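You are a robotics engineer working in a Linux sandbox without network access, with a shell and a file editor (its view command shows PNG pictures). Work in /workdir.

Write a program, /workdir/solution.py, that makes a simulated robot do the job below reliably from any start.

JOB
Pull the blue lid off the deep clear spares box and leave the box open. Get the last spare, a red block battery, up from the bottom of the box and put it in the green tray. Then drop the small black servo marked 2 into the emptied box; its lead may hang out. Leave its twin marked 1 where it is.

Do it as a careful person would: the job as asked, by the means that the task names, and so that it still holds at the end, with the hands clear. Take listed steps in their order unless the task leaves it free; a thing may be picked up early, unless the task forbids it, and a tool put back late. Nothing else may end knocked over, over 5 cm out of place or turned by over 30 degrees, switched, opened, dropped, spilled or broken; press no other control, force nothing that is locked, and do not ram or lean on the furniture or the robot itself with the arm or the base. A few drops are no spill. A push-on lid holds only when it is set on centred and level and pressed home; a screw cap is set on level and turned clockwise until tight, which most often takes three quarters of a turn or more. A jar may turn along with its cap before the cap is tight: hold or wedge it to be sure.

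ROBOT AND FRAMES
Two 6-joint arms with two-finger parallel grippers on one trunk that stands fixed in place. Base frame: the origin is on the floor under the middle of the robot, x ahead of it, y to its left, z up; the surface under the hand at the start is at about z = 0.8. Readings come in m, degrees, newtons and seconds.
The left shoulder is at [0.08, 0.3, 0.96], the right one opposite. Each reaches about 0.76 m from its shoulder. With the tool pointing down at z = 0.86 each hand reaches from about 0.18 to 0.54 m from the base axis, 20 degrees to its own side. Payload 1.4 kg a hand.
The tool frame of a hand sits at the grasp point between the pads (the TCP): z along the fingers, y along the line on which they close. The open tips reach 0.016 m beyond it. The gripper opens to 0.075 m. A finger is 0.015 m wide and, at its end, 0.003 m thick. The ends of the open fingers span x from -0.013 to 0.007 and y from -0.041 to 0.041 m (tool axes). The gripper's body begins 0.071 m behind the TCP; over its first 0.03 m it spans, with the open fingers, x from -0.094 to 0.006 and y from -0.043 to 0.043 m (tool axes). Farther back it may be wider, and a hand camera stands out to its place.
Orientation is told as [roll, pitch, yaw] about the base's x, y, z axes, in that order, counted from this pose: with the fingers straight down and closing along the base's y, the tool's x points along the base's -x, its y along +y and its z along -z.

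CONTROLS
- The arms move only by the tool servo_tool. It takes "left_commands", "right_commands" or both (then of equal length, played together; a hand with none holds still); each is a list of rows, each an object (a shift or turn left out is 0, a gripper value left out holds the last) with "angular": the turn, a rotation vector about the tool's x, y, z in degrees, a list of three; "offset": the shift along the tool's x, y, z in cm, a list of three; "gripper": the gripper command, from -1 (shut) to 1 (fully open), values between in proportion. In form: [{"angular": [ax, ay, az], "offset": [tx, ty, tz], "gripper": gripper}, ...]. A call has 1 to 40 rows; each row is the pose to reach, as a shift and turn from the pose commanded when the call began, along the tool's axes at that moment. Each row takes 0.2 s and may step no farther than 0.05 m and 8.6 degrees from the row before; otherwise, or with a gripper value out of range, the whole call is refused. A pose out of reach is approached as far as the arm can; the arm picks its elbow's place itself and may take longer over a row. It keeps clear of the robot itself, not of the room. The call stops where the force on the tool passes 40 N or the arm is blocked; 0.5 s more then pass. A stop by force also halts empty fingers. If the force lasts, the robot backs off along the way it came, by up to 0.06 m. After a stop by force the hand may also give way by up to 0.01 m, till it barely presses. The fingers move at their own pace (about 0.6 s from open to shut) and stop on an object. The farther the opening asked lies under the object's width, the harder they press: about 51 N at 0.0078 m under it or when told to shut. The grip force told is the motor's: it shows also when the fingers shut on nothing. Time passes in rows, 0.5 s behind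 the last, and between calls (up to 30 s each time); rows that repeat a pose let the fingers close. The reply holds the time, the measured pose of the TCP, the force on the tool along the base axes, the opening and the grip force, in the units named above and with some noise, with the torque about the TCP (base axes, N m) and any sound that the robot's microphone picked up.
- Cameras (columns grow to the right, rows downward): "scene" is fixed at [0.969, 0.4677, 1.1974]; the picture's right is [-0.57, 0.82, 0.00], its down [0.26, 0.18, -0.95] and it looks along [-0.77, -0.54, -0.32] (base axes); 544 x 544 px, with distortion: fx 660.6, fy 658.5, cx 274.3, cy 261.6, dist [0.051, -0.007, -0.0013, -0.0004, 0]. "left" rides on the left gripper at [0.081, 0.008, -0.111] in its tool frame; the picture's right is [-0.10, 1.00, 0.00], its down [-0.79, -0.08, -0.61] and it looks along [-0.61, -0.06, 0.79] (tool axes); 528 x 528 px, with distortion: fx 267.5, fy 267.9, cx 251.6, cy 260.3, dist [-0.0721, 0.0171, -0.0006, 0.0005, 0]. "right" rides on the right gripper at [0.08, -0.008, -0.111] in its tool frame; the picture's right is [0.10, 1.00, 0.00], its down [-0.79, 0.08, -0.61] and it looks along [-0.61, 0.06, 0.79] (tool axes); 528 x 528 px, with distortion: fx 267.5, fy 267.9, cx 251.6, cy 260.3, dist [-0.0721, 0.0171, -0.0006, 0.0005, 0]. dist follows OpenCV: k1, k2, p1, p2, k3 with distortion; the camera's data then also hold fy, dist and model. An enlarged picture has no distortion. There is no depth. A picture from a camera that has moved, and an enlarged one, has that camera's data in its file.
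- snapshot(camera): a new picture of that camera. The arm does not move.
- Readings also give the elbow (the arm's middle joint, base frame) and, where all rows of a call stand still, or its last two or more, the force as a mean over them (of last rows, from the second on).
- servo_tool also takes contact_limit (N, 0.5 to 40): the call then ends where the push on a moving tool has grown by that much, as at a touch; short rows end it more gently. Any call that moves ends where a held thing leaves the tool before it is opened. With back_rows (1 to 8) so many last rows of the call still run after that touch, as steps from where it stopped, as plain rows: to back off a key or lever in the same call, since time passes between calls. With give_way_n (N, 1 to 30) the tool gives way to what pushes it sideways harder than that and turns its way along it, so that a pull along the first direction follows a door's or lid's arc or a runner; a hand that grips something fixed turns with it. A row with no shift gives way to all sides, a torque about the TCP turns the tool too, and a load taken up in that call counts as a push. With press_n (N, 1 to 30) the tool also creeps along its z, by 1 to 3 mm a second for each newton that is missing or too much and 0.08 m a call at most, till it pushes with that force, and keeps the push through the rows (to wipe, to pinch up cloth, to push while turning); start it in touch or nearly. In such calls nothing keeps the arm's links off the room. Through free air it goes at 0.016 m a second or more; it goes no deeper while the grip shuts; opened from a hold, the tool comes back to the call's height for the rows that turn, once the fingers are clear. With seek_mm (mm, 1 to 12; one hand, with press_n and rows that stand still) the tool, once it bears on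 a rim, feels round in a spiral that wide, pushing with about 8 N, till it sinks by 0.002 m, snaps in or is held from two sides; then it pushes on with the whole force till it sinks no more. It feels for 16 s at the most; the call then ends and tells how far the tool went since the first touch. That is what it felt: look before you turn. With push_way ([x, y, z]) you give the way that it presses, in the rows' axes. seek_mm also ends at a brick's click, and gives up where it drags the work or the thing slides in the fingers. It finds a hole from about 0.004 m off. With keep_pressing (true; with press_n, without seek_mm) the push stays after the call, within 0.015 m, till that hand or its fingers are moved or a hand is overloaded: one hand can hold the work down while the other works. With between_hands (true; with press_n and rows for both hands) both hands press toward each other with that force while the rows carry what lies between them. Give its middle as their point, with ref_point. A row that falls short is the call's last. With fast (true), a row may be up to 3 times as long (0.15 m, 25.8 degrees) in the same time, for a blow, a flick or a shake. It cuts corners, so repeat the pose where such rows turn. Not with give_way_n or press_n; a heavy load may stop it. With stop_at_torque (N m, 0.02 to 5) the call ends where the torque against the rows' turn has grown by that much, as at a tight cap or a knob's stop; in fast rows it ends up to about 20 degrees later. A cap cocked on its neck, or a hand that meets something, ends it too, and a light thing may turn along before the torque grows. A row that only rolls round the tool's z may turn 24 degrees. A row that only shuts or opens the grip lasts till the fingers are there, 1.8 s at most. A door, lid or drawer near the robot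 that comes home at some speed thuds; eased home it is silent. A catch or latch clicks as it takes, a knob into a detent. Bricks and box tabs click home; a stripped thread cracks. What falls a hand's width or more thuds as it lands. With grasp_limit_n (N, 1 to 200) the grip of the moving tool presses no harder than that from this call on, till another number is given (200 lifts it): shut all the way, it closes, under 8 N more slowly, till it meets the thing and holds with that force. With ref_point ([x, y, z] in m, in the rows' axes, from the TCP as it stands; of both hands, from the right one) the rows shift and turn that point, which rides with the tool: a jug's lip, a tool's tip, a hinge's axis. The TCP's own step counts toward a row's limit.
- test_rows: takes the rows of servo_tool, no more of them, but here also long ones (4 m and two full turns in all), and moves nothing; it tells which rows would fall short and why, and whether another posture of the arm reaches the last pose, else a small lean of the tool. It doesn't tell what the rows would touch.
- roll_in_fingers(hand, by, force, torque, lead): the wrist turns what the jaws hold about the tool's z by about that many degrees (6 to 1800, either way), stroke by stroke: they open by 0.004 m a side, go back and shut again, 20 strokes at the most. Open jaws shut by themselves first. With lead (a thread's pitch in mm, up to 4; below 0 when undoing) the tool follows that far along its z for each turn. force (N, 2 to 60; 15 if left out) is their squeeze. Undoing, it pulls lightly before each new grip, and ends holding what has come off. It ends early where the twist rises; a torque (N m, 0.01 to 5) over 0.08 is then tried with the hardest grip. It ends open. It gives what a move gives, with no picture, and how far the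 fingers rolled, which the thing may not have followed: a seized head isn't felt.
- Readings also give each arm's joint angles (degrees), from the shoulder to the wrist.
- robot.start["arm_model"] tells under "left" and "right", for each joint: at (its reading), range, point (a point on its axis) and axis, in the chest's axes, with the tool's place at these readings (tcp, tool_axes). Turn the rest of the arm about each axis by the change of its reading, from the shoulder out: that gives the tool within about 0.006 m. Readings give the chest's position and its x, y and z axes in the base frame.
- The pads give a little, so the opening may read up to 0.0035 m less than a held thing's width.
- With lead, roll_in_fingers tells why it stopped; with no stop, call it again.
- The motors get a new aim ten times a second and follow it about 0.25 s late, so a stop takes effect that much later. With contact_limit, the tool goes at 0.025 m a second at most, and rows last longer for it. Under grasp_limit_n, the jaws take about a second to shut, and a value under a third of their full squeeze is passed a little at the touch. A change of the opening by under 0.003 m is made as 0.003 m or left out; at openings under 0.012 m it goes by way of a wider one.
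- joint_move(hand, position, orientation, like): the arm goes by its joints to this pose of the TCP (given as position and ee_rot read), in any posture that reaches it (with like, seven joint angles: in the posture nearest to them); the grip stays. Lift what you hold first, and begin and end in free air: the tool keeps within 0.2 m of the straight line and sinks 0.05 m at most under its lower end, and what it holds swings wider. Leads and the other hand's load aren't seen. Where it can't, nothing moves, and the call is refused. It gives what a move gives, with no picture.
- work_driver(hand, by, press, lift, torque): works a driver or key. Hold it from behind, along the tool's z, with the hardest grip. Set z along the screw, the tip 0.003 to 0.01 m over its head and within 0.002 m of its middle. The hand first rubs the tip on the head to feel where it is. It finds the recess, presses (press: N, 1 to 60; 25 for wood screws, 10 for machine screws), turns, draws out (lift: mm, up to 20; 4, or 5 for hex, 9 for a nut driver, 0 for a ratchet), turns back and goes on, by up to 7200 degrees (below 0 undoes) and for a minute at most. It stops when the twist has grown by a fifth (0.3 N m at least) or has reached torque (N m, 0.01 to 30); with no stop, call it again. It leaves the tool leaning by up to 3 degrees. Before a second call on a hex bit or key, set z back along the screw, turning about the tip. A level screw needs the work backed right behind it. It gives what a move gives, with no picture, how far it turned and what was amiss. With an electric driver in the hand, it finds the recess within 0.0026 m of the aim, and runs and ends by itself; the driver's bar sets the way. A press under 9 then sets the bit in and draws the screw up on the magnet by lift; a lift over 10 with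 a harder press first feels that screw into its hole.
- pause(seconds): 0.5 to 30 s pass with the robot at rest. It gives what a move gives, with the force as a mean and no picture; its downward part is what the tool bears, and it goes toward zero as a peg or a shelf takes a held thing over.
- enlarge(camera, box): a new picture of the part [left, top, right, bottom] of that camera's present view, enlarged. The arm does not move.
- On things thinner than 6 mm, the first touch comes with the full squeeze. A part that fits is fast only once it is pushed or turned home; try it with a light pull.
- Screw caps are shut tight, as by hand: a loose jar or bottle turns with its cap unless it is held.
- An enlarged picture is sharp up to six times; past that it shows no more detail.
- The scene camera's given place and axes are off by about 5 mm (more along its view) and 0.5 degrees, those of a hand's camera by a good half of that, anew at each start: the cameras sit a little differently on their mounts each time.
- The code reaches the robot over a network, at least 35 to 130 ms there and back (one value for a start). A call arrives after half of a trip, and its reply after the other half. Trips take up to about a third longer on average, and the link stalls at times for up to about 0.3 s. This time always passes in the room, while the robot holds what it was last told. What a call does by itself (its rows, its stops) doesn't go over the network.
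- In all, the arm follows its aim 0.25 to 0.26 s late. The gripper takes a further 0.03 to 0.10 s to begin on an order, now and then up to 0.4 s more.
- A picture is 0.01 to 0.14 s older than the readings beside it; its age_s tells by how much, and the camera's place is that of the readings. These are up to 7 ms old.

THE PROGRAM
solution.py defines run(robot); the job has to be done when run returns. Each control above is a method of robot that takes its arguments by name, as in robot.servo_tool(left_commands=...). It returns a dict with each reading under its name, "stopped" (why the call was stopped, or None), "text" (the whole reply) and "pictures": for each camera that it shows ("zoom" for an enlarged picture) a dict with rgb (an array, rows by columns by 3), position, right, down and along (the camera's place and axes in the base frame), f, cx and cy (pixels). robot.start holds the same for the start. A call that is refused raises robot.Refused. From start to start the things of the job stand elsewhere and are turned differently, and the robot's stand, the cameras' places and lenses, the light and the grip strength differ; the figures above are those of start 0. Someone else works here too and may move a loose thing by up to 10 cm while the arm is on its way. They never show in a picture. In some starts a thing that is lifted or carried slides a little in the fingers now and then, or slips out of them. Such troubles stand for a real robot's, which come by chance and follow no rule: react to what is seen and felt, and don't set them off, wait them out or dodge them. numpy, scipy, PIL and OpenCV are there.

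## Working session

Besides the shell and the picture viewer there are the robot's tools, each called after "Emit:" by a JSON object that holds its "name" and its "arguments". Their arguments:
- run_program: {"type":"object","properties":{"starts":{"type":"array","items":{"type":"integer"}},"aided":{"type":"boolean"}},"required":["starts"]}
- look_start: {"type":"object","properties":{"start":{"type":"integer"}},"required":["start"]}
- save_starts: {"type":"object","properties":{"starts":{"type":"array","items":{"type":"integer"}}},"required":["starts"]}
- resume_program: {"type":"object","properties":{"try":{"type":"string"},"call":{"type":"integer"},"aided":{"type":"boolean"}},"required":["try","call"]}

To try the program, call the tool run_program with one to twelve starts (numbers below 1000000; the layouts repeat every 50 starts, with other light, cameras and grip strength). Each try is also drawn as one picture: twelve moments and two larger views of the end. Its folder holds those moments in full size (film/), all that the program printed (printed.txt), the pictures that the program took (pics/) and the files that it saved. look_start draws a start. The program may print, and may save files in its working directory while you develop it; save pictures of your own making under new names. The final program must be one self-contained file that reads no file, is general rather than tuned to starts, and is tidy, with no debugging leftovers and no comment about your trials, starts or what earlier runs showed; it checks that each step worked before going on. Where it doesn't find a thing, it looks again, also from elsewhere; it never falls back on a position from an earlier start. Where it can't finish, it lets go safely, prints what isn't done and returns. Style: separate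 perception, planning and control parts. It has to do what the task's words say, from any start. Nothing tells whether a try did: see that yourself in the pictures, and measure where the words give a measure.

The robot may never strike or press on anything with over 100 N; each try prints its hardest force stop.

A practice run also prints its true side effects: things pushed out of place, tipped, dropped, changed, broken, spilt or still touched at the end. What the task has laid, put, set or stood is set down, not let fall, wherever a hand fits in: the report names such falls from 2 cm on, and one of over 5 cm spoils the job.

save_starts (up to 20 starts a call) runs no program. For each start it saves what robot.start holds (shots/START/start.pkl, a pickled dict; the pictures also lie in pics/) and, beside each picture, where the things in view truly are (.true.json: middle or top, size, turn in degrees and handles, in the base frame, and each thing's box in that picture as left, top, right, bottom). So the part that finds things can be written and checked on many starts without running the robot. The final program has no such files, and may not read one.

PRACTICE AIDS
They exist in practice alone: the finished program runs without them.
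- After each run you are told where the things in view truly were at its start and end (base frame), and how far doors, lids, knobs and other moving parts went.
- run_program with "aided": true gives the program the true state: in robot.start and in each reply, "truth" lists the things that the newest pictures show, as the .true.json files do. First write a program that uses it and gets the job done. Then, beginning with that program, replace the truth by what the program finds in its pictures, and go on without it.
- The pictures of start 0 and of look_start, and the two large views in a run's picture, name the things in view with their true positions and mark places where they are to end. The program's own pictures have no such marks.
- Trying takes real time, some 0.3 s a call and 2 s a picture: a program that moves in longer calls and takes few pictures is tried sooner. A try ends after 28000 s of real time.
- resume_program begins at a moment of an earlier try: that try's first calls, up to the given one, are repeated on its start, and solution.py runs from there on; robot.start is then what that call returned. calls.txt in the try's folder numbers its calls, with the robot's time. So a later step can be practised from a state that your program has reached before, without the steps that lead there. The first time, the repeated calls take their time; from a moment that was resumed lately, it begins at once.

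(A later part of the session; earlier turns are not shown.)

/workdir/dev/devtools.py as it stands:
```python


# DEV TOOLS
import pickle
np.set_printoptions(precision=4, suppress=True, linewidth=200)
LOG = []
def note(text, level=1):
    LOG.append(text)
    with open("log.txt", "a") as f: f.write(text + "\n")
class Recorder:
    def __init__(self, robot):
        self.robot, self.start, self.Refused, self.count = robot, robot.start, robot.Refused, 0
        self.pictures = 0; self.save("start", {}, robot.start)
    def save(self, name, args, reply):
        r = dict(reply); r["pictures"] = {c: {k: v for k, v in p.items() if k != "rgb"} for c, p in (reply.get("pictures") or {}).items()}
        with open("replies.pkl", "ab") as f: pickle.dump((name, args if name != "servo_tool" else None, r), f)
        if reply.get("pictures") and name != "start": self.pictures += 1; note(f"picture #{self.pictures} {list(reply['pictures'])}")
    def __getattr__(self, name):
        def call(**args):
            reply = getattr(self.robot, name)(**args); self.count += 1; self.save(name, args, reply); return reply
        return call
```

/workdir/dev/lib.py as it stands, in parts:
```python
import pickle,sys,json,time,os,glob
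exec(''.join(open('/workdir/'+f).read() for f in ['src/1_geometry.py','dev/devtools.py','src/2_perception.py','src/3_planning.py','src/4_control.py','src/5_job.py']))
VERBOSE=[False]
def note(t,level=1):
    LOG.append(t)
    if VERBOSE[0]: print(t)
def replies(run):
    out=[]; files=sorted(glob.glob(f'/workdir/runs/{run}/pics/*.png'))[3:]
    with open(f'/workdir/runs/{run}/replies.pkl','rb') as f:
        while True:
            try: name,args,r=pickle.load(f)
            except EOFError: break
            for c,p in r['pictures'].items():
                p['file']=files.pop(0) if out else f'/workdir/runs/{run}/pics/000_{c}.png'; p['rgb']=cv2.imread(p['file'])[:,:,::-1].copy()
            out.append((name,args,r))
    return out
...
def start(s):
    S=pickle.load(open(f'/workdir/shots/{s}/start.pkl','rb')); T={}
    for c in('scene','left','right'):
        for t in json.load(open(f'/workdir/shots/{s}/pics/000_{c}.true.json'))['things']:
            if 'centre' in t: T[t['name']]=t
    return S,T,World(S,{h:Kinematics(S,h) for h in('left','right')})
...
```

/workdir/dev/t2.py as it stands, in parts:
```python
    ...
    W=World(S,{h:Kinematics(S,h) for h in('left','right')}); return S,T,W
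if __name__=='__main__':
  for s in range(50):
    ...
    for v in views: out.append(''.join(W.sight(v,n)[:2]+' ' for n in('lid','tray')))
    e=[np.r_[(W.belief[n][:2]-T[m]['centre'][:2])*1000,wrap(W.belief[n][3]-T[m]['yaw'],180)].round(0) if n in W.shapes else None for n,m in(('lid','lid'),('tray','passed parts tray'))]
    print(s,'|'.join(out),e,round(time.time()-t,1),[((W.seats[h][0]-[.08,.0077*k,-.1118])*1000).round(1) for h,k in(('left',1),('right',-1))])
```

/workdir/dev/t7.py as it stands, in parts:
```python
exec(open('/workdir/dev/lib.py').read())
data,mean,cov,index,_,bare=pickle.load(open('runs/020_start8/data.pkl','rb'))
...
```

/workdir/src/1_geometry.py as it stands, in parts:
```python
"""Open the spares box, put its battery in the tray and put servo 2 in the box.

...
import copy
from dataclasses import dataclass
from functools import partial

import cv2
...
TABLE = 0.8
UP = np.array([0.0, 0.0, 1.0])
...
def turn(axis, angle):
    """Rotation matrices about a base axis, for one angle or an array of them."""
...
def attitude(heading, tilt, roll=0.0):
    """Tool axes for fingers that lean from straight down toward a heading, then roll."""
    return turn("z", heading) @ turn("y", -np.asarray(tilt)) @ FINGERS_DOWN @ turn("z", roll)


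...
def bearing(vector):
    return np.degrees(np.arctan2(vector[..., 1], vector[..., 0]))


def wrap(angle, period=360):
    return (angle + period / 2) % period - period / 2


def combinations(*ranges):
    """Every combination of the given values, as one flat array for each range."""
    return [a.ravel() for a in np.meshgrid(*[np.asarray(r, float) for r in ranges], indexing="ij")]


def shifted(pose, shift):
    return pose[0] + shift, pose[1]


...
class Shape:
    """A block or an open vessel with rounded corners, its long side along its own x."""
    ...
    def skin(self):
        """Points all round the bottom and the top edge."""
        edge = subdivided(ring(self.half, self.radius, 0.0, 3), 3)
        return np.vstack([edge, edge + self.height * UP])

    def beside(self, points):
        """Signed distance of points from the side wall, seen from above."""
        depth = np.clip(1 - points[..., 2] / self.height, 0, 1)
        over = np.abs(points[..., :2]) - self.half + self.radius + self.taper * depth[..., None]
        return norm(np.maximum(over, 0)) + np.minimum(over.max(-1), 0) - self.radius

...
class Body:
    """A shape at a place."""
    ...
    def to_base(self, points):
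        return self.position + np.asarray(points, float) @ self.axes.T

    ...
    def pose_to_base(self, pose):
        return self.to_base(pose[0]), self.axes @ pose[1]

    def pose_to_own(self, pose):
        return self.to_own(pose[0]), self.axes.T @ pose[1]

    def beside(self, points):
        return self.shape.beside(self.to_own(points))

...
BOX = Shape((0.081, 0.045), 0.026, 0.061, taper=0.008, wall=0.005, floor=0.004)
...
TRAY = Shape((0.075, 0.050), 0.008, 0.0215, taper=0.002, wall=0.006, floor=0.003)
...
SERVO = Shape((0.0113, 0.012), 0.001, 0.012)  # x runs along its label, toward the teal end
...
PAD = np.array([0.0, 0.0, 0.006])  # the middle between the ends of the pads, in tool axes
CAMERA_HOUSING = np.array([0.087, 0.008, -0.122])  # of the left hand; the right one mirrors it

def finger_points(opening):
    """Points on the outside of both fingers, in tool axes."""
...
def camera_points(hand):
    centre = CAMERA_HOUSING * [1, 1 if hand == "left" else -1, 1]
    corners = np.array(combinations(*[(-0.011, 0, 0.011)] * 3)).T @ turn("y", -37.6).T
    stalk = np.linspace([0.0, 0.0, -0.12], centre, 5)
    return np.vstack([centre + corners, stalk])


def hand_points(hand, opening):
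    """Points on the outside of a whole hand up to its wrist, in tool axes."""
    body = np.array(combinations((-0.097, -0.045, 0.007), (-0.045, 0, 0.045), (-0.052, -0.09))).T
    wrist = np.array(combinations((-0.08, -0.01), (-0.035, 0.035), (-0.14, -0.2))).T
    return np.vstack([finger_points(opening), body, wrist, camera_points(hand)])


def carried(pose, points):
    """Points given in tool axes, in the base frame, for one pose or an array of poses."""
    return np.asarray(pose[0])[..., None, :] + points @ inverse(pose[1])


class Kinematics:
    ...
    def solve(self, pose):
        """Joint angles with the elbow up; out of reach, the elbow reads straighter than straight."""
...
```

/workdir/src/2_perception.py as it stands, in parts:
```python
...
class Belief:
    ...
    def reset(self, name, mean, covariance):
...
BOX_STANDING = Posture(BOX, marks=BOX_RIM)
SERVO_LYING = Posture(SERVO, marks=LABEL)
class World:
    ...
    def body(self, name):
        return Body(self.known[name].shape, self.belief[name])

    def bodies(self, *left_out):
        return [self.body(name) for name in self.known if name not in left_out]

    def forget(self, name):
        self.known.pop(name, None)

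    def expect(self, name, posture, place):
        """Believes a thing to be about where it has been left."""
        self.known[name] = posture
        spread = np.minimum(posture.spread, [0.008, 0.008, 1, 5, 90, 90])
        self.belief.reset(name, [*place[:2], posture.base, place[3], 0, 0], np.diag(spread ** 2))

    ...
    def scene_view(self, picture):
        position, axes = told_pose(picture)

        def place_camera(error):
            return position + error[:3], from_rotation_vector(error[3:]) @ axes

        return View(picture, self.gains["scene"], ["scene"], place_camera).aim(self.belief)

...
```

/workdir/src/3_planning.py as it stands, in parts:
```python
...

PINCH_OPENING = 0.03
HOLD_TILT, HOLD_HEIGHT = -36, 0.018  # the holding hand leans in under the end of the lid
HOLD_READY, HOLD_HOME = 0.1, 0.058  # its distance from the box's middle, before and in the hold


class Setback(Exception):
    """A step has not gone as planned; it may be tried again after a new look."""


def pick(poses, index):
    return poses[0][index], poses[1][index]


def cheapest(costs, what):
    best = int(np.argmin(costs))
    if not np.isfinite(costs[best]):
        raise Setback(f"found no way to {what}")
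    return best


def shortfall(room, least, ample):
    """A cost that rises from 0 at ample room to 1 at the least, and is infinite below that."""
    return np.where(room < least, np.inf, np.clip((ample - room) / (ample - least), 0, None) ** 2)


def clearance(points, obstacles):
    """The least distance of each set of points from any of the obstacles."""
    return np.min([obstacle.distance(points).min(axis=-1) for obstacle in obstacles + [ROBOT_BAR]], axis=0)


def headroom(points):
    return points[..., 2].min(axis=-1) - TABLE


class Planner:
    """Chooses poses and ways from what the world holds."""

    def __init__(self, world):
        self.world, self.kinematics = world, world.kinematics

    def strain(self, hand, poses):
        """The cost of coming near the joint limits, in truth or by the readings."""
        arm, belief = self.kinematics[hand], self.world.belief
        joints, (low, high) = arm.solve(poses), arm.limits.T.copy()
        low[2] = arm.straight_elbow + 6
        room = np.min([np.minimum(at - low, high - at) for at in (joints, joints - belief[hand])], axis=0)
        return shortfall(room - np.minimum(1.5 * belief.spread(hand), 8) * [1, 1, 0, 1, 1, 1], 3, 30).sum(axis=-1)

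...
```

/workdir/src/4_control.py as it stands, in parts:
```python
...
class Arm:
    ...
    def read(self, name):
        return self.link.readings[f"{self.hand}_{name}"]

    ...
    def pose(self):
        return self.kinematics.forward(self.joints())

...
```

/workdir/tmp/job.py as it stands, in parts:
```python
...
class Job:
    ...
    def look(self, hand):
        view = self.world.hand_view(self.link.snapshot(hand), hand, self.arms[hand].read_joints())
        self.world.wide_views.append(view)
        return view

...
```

View /workdir/tmp/m.png

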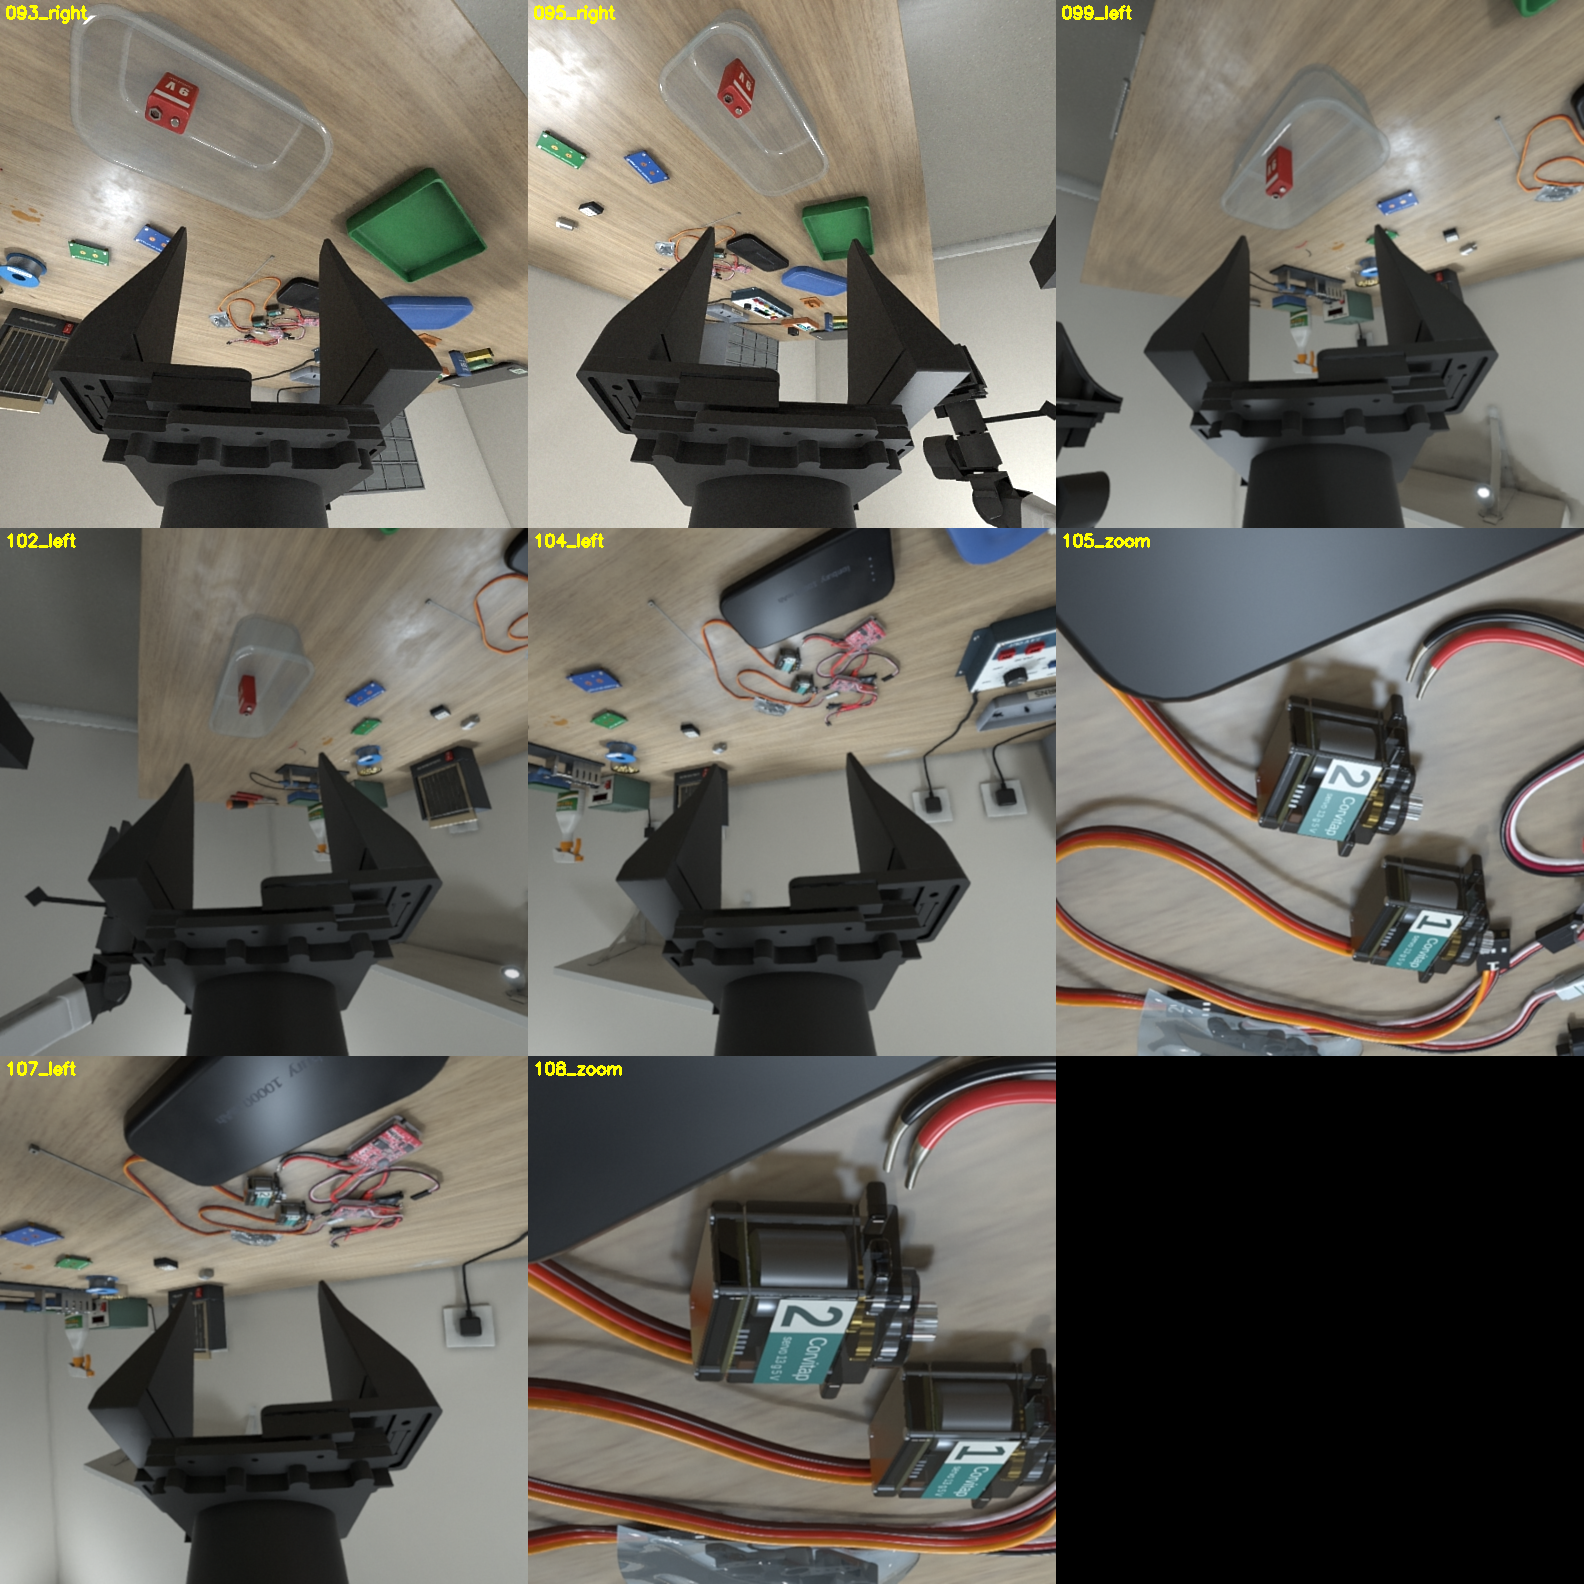

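```bash
cd /workdir && python3 - <<'EOF'
p='src/3_planning.py'; s=open(p).read()
s=s.replace('''PINCH_OPENING = 0.03
HOLD_TILT, HOLD_HEIGHT = -36, 0.018  # the holding hand leans in under the end of the lid
HOLD_READY, HOLD_HOME = 0.1, 0.058  # its distance from the box's middle, before and in the hold


class Setback(Exception):
    """A step has not gone as planned; it may be tried again after a new look."""

''','''PINCH_OPENING = 0.03
HOLD_TILT, HOLD_HEIGHT = -36, 0.0185  # the holding hand leans in under the end of the lid
HOLD_READY, HOLD_HOME = 0.1, 0.061  # its distance from the box's middle, before and in the hold


class Setback(Exception):
    """A step has not gone as planned; it may be tried again after a new look."""


@dataclass
class Grasp:
    """How a hand takes a thing."""

    hand: str
    pose: tuple  # in the thing's own frame
    opening: float  # on the way in and out
    widths: tuple  # the least and the most that the shut fingers should read

''')
s=s.replace('''def headroom(points):
    return points[..., 2].min(axis=-1) - TABLE
''','''def headroom(points):
    return points[..., 2].min(axis=-1) - TABLE


def lifted_over(poses, points, level):
    """The poses, each raised as far as it takes to keep some tool points above a level."""
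    sunk = np.maximum(level - carried(poses, points)[..., 2].min(axis=-1), 0)
    return shifted(poses, sunk[..., None] * UP)


def descent(poses, points):
    """What some tool points pass through on their way straight down to the poses."""
    return carried(poses, points), *(carried(shifted(poses, z * UP), points) for z in (0.012, 0.025, 0.04))
''')
s=s.replace('''def descent(poses, points):
    """What some tool points pass through on their way straight down to the poses."""
    return carried(poses, points), *(carried(shifted(poses, z * UP), points) for z in (0.012, 0.025, 0.04))
''','''def descent(poses, points):
    """What some tool points pass through on their way straight down to the poses."""
    return np.concatenate([carried(poses, points) + z * UP for z in (0, 0.012, 0.025, 0.04)], axis=-2)
''')
s+='''
    def tray_rests(self, hand, pose, opening):
        """Poses that stand a thing, held at a pose in its own frame, in the middle of the tray."""
        axes = turn("z", np.arange(0, 360, 10))
        poses = self.world.body("tray").to_base([0, 0, TRAY.floor]) + axes @ pose[0], axes @ pose[1]
        points = carried(poses, hand_points(hand, opening))
        room = np.minimum(clearance(points, self.world.bodies("battery")) + 0.002,
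                          headroom(carried(poses, camera_points(hand))) - Clutter.HEIGHT)
        return poses, self.strain(hand, poses) + self.strain(hand, shifted(poses, 0.04 * UP)) + shortfall(room, 0, 0.012)

    def tray_rest(self, hand, pose, opening):
        poses, costs = self.tray_rests(hand, pose, opening)
        return pick(poses, cheapest(costs, "reach into the tray"))

    def battery_grasp(self):
        """The grasp that gets the battery from where it is and also suits the tray."""
        battery, obstacles = self.world.body("battery"), self.world.bodies("battery")
        half, height = battery.shape.half, battery.shape.height
        along, tilt = combinations(np.linspace(-1, 1, 5) * (half[0] - 0.012), np.arange(0, 56, 5))
        pads = battery.to_base(np.c_[along, 0 * along, 0 * along + 0.62 * height])
        grasps, costs = [], []
        for hand, quarter, margin in product(self.kinematics, range(4), (0.02, 0.01)):
            width, axes = 2 * half[1 - quarter % 2], attitude(battery.yaw + 90 * quarter, tilt)
            poses = lifted_over((pads - axes @ PAD, axes), finger_points(0), battery.position[2] + 0.003)
            room = clearance(descent(poses, hand_points(hand, width + margin)), obstacles)
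            cost = (self.strain(hand, poses) + self.strain(hand, shifted(poses, 0.07 * UP))
                    + 3 * shortfall(room, -0.008, 0.008) + (along / 0.015) ** 2 + (tilt / 70) ** 2
                    + (width / 0.04) ** 4 + 100 * (0.02 - margin))
            for best in np.argsort(cost)[:6]:
                grasps.append(Grasp(hand, battery.pose_to_own(pick(poses, best)), width + margin,
                                    (width - 0.007, width + 0.005)))
                costs.append(cost[best] + self.tray_rests(hand, grasps[-1].pose, width + margin)[1].min())
        note(f"battery costs {np.sort(costs)[:3]}")  # DEV
        return grasps[cheapest(costs, "take the battery")]

    def servo_grasp(self):
        """The grasp across the servo's case, beside its shaft, with the fingertips just over the table."""
        servo, obstacles, clutter = self.world.body("servo"), self.world.bodies("servo"), Clutter(self.world)
        opening, grasps, costs = 0.038, [], []
        tips = finger_points(opening)
        for hand in self.kinematics:
            swing, tilt, roll = combinations(np.arange(-40, 41, 4), np.arange(0, 63, 2), np.arange(-90, 90, 4))
            axes = attitude(bearing(servo.position - self.kinematics[hand].base) + swing, tilt, roll)
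            skew, slope = wrap(bearing(axes[:, :, 1]) - servo.yaw - 90, 180), np.degrees(np.arcsin(axes[:, 2, 1]))
            keep = (np.abs(skew) < 20) & (np.abs(slope) < 20)
            axes, skew, slope, tilt = axes[keep], skew[keep], slope[keep], tilt[keep]
            poses = lifted_over((servo.to_base([-0.004, 0, 0]) - axes @ FINGERTIP, axes), tips, servo.position[2] + 0.001)
            rest = carried(poses, hand_points(hand, opening)[len(tips):])
            cost = (self.strain(hand, poses) + 0.5 * self.strain(hand, shifted(poses, 0.03 * UP))
                    + shortfall(clearance(carried(poses, tips), obstacles), -0.004, 0.008)
                    + shortfall(np.minimum(clearance(rest, obstacles + [clutter]), headroom(rest)), -0.003, 0.015)
                    + (skew / 15) ** 2 + (slope / 15) ** 2 + (tilt / 60) ** 2)
            best = np.argmin(cost)
            grasps.append(Grasp(hand, servo.pose_to_own(pick(poses, best)), opening, (0.008, 0.035)))
            costs.append(cost[best])
            note(f"servo grasp {hand} cost {cost[best]:.2f} tilt {tilt[best]} skew {skew[best]:.0f} slope {slope[best]:.0f} q {self.kinematics[hand].solve(pick(poses, best)).round(0)}")  # DEV
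        return grasps[cheapest(costs, "take the servo")]

    def box_drop(self, hand, skin, opening):
        """The pose that holds a load just over the floor of the box."""
        box = self.world.body("box")
        along, heading, tilt = combinations(np.arange(-0.04, 0.041, 0.01), np.arange(0, 360, 10), np.arange(0, 56, 5))
        axes, shell = attitude(box.yaw + heading, tilt), np.vstack([hand_points(hand, opening), skin])
        spots = box.to_base(np.c_[along, 0 * along, 0 * along])
        poses = lifted_over((spots - axes @ skin.mean(axis=0), axes), shell, TABLE + BOX.floor + 0.006)
        walls = Body(replace(BOX, floor=-1.0), box.place)
        room = clearance(descent(poses, shell), self.world.bodies("box") + [walls])
        costs = self.strain(hand, poses) + 3 * shortfall(room, -0.003, 0.01) + (along / 0.05) ** 2
        best = cheapest(costs, "reach into the box")
        note(f"box drop cost {costs[best]:.2f} along {along[best]:.2f} heading {heading[best]} tilt {tilt[best]} room {room[best]:.4f}")  # DEV
        return pick(poses, best)
'''
open(p,'w').write(s)
p='src/1_geometry.py'; s=open(p).read()
s=s.replace("from dataclasses import dataclass\nfrom functools import partial\n","from dataclasses import dataclass, replace\nfrom functools import partial\nfrom itertools import product\n")
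s=s.replace("CAMERA_HOUSING =","FINGERTIP = np.array([0.005, 0.0, 0.014])  # between the corners that reach lowest\nCAMERA_HOUSING =")
open(p,'w').write(s)
EOF
cat > dev/t8.py <<'EOF'
exec(open('/workdir/dev/lib.py').read())
def truth_world(s,rng=None):
    S,T,W=start(s); P=Planner(W)
    views=[W.scene_view(S['pictures']['scene'])]; W.wide_views+=views
    def put(n,po,c,yaw): W.expect(n,po,[c[0],c[1],0,yaw,0,0])
    b=T.get('spares box') or T['lid']; c=np.array(b['centre'])
    put('box',BOX_STANDING,c,-90); put('battery',W.postures['battery'][0],c+[0,-.03,0],-90)
    if 'passed parts tray' in T: put('tray',W.postures['tray'][0],T['passed parts tray']['centre'],T['passed parts tray']['yaw'])
    put('servo',SERVO_LYING,c+[.255,.198,0],-39); put('twin',SERVO_LYING,c+[.307,.2,0],-39)
    for h in('left','right'): W.belief.reset(h,[0,2.5,-3,3,0,0],np.eye(6)*.3)
    return S,T,W,P
class Clutter(Clutter):
    def __init__(self,world):
        cells=np.moveaxis(np.indices(self.CELLS),0,-1)*self.CELL+self.CORNER
        bank=Body(Shape((.07,.034),.01,.014),[*(world.body('box').position+[.181,.237,0]),-84,0,0])
        self.room=bank.beside(np.insert(cells,2,TABLE,axis=-1))
if __name__=='__main__':
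  for s in map(int,sys.argv[1:]) if len(sys.argv)>1 else range(50):
    S,T,W,P=truth_world(s); LOG.clear(); t=time.time()
    try:
        g=P.battery_grasp(); b=W.body('battery'); p=b.pose_to_base(g.pose); z=p[1][:,2]
        out=f"{g.hand[0]} tilt {np.degrees(np.arccos(-z[2])):.0f} hd {bearing(-p[1][:,0]):.0f} op {g.opening:.3f} {LOG[-1][14:20]}"
        W.forget('battery'); t1=time.time()-t
        g=P.servo_grasp(); out+=' | '+[l for l in LOG if 'servo grasp '+g.hand in l][0][12:]
        sv=W.body('servo'); p=sv.pose_to_base(g.pose); skin=(sv.to_base(SERVO.skin())-p[0])@p[1]; W.forget('servo')
        P.box_drop(g.hand,skin,g.opening); out+=' | '+LOG[-1][9:]
    except (Setback,KeyError) as e: out=repr(e)
    print(s,out,f'{t1:.1f} {time.time()-t:.1f}s')
EOF
python3 dev/t8.py 0 1 2 3 6 8 9 12 13 19 20 27 30 35 41
```

```text
0 l tilt 35 hd -90 op 0.038 [0.829 | left cost 0.46 tilt 38.0 skew 2 slope 1 q [ 22.  65.  48.  30.  82. -13.] | cost 0.04 along 0.00 heading 90.0 tilt 30.0 room 0.0088 0.4 2.0s
1 l tilt 55 hd -90 op 0.038 [1.69  | left cost 1.42 tilt 54.0 skew 8 slope 2 q [25. 70. 47.  9. 86. -5.] | cost 1.67 along 0.00 heading 10.0 tilt 45.0 room 0.0003 0.4 2.1s
2 r tilt 15 hd -0 op 0.046 [0.237 | left cost 2.70 tilt 58.0 skew 3 slope 12 q [ 20.  77.  36.  10.  83. -19.] | cost 0.88 along -0.01 heading 70.0 tilt 35.0 room 0.0036 0.4 2.1s
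3 r tilt 10 hd 90 op 0.038 [0.150 | left cost 0.46 tilt 38.0 skew 2 slope 1 q [ 22.  65.  48.  31.  82. -13.] | cost 0.04 along 0.00 heading 90.0 tilt 30.0 room 0.0088 0.4 2.1s
6 r tilt 10 hd 90 op 0.038 [0.065 | left cost 0.46 tilt 40.0 skew 1 slope -1 q [ 21.  63.  51.  27.  78. -12.] | cost 0.03 along 0.00 heading 90.0 tilt 30.0 room 0.0088 0.4 2.0s
8 l tilt 50 hd 0 op 0.046 [1.231 | left cost 1.86 tilt 56.0 skew 7 slope 5 q [ 14.  73.  42.  10.  78. -14.] | cost 0.14 along -0.01 heading 90.0 tilt 30.0 room 0.0104 0.4 2.0s
9 r tilt 10 hd 90 op 0.038 [0.071 | left cost 0.46 tilt 38.0 skew 2 slope 1 q [ 22.  65.  48.  30.  82. -13.] | cost 0.04 along 0.00 heading 90.0 tilt 30.0 room 0.0088 0.4 2.0s
12 l tilt 35 hd -90 op 0.038 [0.834 | left cost 0.46 tilt 40.0 skew 1 slope -1 q [ 21.  63.  51.  27.  78. -12.] | cost 0.04 along 0.00 heading 90.0 tilt 30.0 room 0.0088 0.4 1.9s
13 l tilt 35 hd -90 op 0.038 [0.821 | left cost 0.69 tilt 46.0 skew -0 slope 1 q [ 15.  67.  46.  23.  73. -19.] | cost 0.00 along 0.00 heading 90.0 tilt 25.0 room 0.0131 0.4 2.0s
19 l tilt 50 hd 0 op 0.046 [1.231 | left cost 1.86 tilt 56.0 skew 7 slope 5 q [ 14.  73.  42.  10.  78. -14.] | cost 0.14 along -0.01 heading 90.0 tilt 30.0 room 0.0104 0.4 2.0s
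20 r tilt 15 hd 90 op 0.038 [0.113 | left cost 1.00 tilt 48.0 skew 1 slope 4 q [ 20.  69.  44.  20.  80. -15.] | cost 0.33 along -0.02 heading 90.0 tilt 30.0 room 0.0089 0.4 2.0s
27 l tilt 45 hd -90 op 0.038 [1.103 | left cost 1.00 tilt 48.0 skew 1 slope 4 q [ 20.  69.  44.  20.  80. -15.] | cost 0.33 along -0.02 heading 90.0 tilt 30.0 room 0.0089 0.4 1.8s
30 l tilt 45 hd -90 op 0.038 [1.100 | left cost 1.00 tilt 48.0 skew 1 slope 4 q [ 20.  69.  44.  20.  80. -15.] | cost 0.32 along -0.02 heading 90.0 tilt 30.0 room 0.0089 0.4 1.7s
35 l tilt 25 hd -90 op 0.038 [0.348 | left cost 0.38 tilt 36.0 skew 1 slope -1 q [ 17.  63.  50.  33.  77. -17.] | cost 0.00 along 0.00 heading 80.0 tilt 20.0 room 0.0110 0.4 1.9s
41 r tilt 15 hd 90 op 0.038 [0.459 | left cost 1.00 tilt 48.0 skew 1 slope 4 q [ 20.  69.  44.  20.  80. -15.] | cost 0.33 along -0.02 heading 90.0 tilt 30.0 room 0.0089 0.4 1.9s
```

```bash
cd /workdir && python3 - <<'EOF'
p='src/3_planning.py'; s=open(p).read()
s=s.replace('''        along, tilt = combinations(np.linspace(-1, 1, 5) * (half[0] - 0.012), np.arange(0, 56, 5))
        pads = battery.to_base(np.c_[along, 0 * along, 0 * along + 0.62 * height])
''','''        along, depth, tilt = combinations(np.arange(-0.01, 0.011, 0.005), (0.012, 0.018), np.arange(0, 56, 5))
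        pads = battery.to_base(np.c_[along, 0 * along, height - depth])
''')
s=s.replace('''+ 3 * shortfall(room, -0.008, 0.008) + (along / 0.015) ** 2 + (tilt / 70) ** 2
                    + (width / 0.04) ** 4 + 100 * (0.02 - margin))''','''+ 3 * shortfall(room, -0.008, 0.008) + 4 * (along / half[0]) ** 2 + (tilt / 70) ** 2
                    + (width / 0.04) ** 4 + 100 * (0.02 - margin) + 40 * (0.018 - depth))''')
s=s.replace('''        along, heading, tilt = combinations(np.arange(-0.04, 0.041, 0.01), np.arange(0, 360, 10), np.arange(0, 56, 5))
        axes, shell = attitude(box.yaw + heading, tilt), np.vstack([hand_points(hand, opening), skin])
        spots = box.to_base(np.c_[along, 0 * along, 0 * along])
        poses = lifted_over((spots - axes @ skin.mean(axis=0), axes), shell, TABLE + BOX.floor + 0.006)
''','''        along, across, fall, heading, tilt = combinations(
            np.arange(-0.03, 0.031, 0.015), (-0.008, 0, 0.008), (0.006, 0.016), np.arange(-90, 91, 15), np.arange(0, 56, 5))
        axes, shell = attitude(heading, tilt), np.vstack([hand_points(hand, opening), skin])
        spots = box.to_base(np.c_[along, across, 0 * along])
        poses = lifted_over((spots - axes @ skin.mean(axis=0), axes), shell, TABLE + BOX.floor + fall)
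''')
s=s.replace("+ 3 * shortfall(room, -0.003, 0.01) + (along / 0.05) ** 2\n","+ 3 * shortfall(room, -0.003, 0.012) + (along / 0.05) ** 2 + 30 * fall\n")
s=s.replace("along {along[best]:.2f} heading","along {along[best]:.3f} {across[best]:.3f} fall {fall[best]} heading")
open(p,'w').write(s)
EOF
python3 dev/t8.py 0 1 2 4 5 8 13 20 | cut -c1-220
```

```text
0 r tilt 20 hd 90 op 0.038 [0.141 | left cost 0.46 tilt 38.0 skew 2 slope 1 q [ 22.  65.  48.  30.  82. -13.] | cost 0.22 along 0.000 0.008 fall 0.006 heading 0.0 tilt 30.0 room 0.0142 0.5 2.4s
1 r tilt 25 hd 90 op 0.038 [0.656 | left cost 1.42 tilt 54.0 skew 8 slope 2 q [25. 70. 47.  9. 86. -5.] | cost 1.00 along -0.015 0.008 fall 0.016 heading -30.0 tilt 35.0 room 0.0078 0.5 2.3s
2 r tilt 15 hd -0 op 0.046 [0.236 | left cost 2.70 tilt 58.0 skew 3 slope 12 q [ 20.  77.  36.  10.  83. -19.] | cost 0.59 along -0.015 0.008 fall 0.016 heading -15.0 tilt 40.0 room 0.0107 0.6 2.4s
4 r tilt 25 hd 90 op 0.038 [0.273 | left cost 1.42 tilt 54.0 skew 8 slope 2 q [25. 70. 47.  9. 86. -5.] | cost 1.00 along -0.015 0.008 fall 0.016 heading -30.0 tilt 35.0 room 0.0078 0.5 2.2s
5 r tilt 10 hd 90 op 0.038 [0.12  | left cost 1.43 tilt 54.0 skew 8 slope 2 q [25. 70. 47.  9. 86. -5.] | cost 1.00 along -0.015 0.008 fall 0.016 heading -30.0 tilt 35.0 room 0.0078 0.6 2.3s
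8 l tilt 50 hd -90 op 0.038 [1.244 | left cost 1.86 tilt 56.0 skew 7 slope 5 q [ 14.  73.  42.  10.  78. -14.] | cost 0.22 along 0.000 0.008 fall 0.006 heading 0.0 tilt 35.0 room 0.0132 0.6 2.2s
13 r tilt 25 hd 90 op 0.038 [0.510 | left cost 0.69 tilt 46.0 skew -0 slope 1 q [ 15.  67.  46.  23.  73. -19.] | cost 0.18 along 0.000 0.008 fall 0.006 heading 0.0 tilt 30.0 room 0.0143 0.5 2.2s
20 r tilt 15 hd 90 op 0.038 [0.113 | left cost 1.00 tilt 48.0 skew 1 slope 4 q [ 20.  69.  44.  20.  80. -15.] | cost 0.32 along -0.015 0.008 fall 0.006 heading 0.0 tilt 35.0 room 0.0109 0.6 2.4s
```

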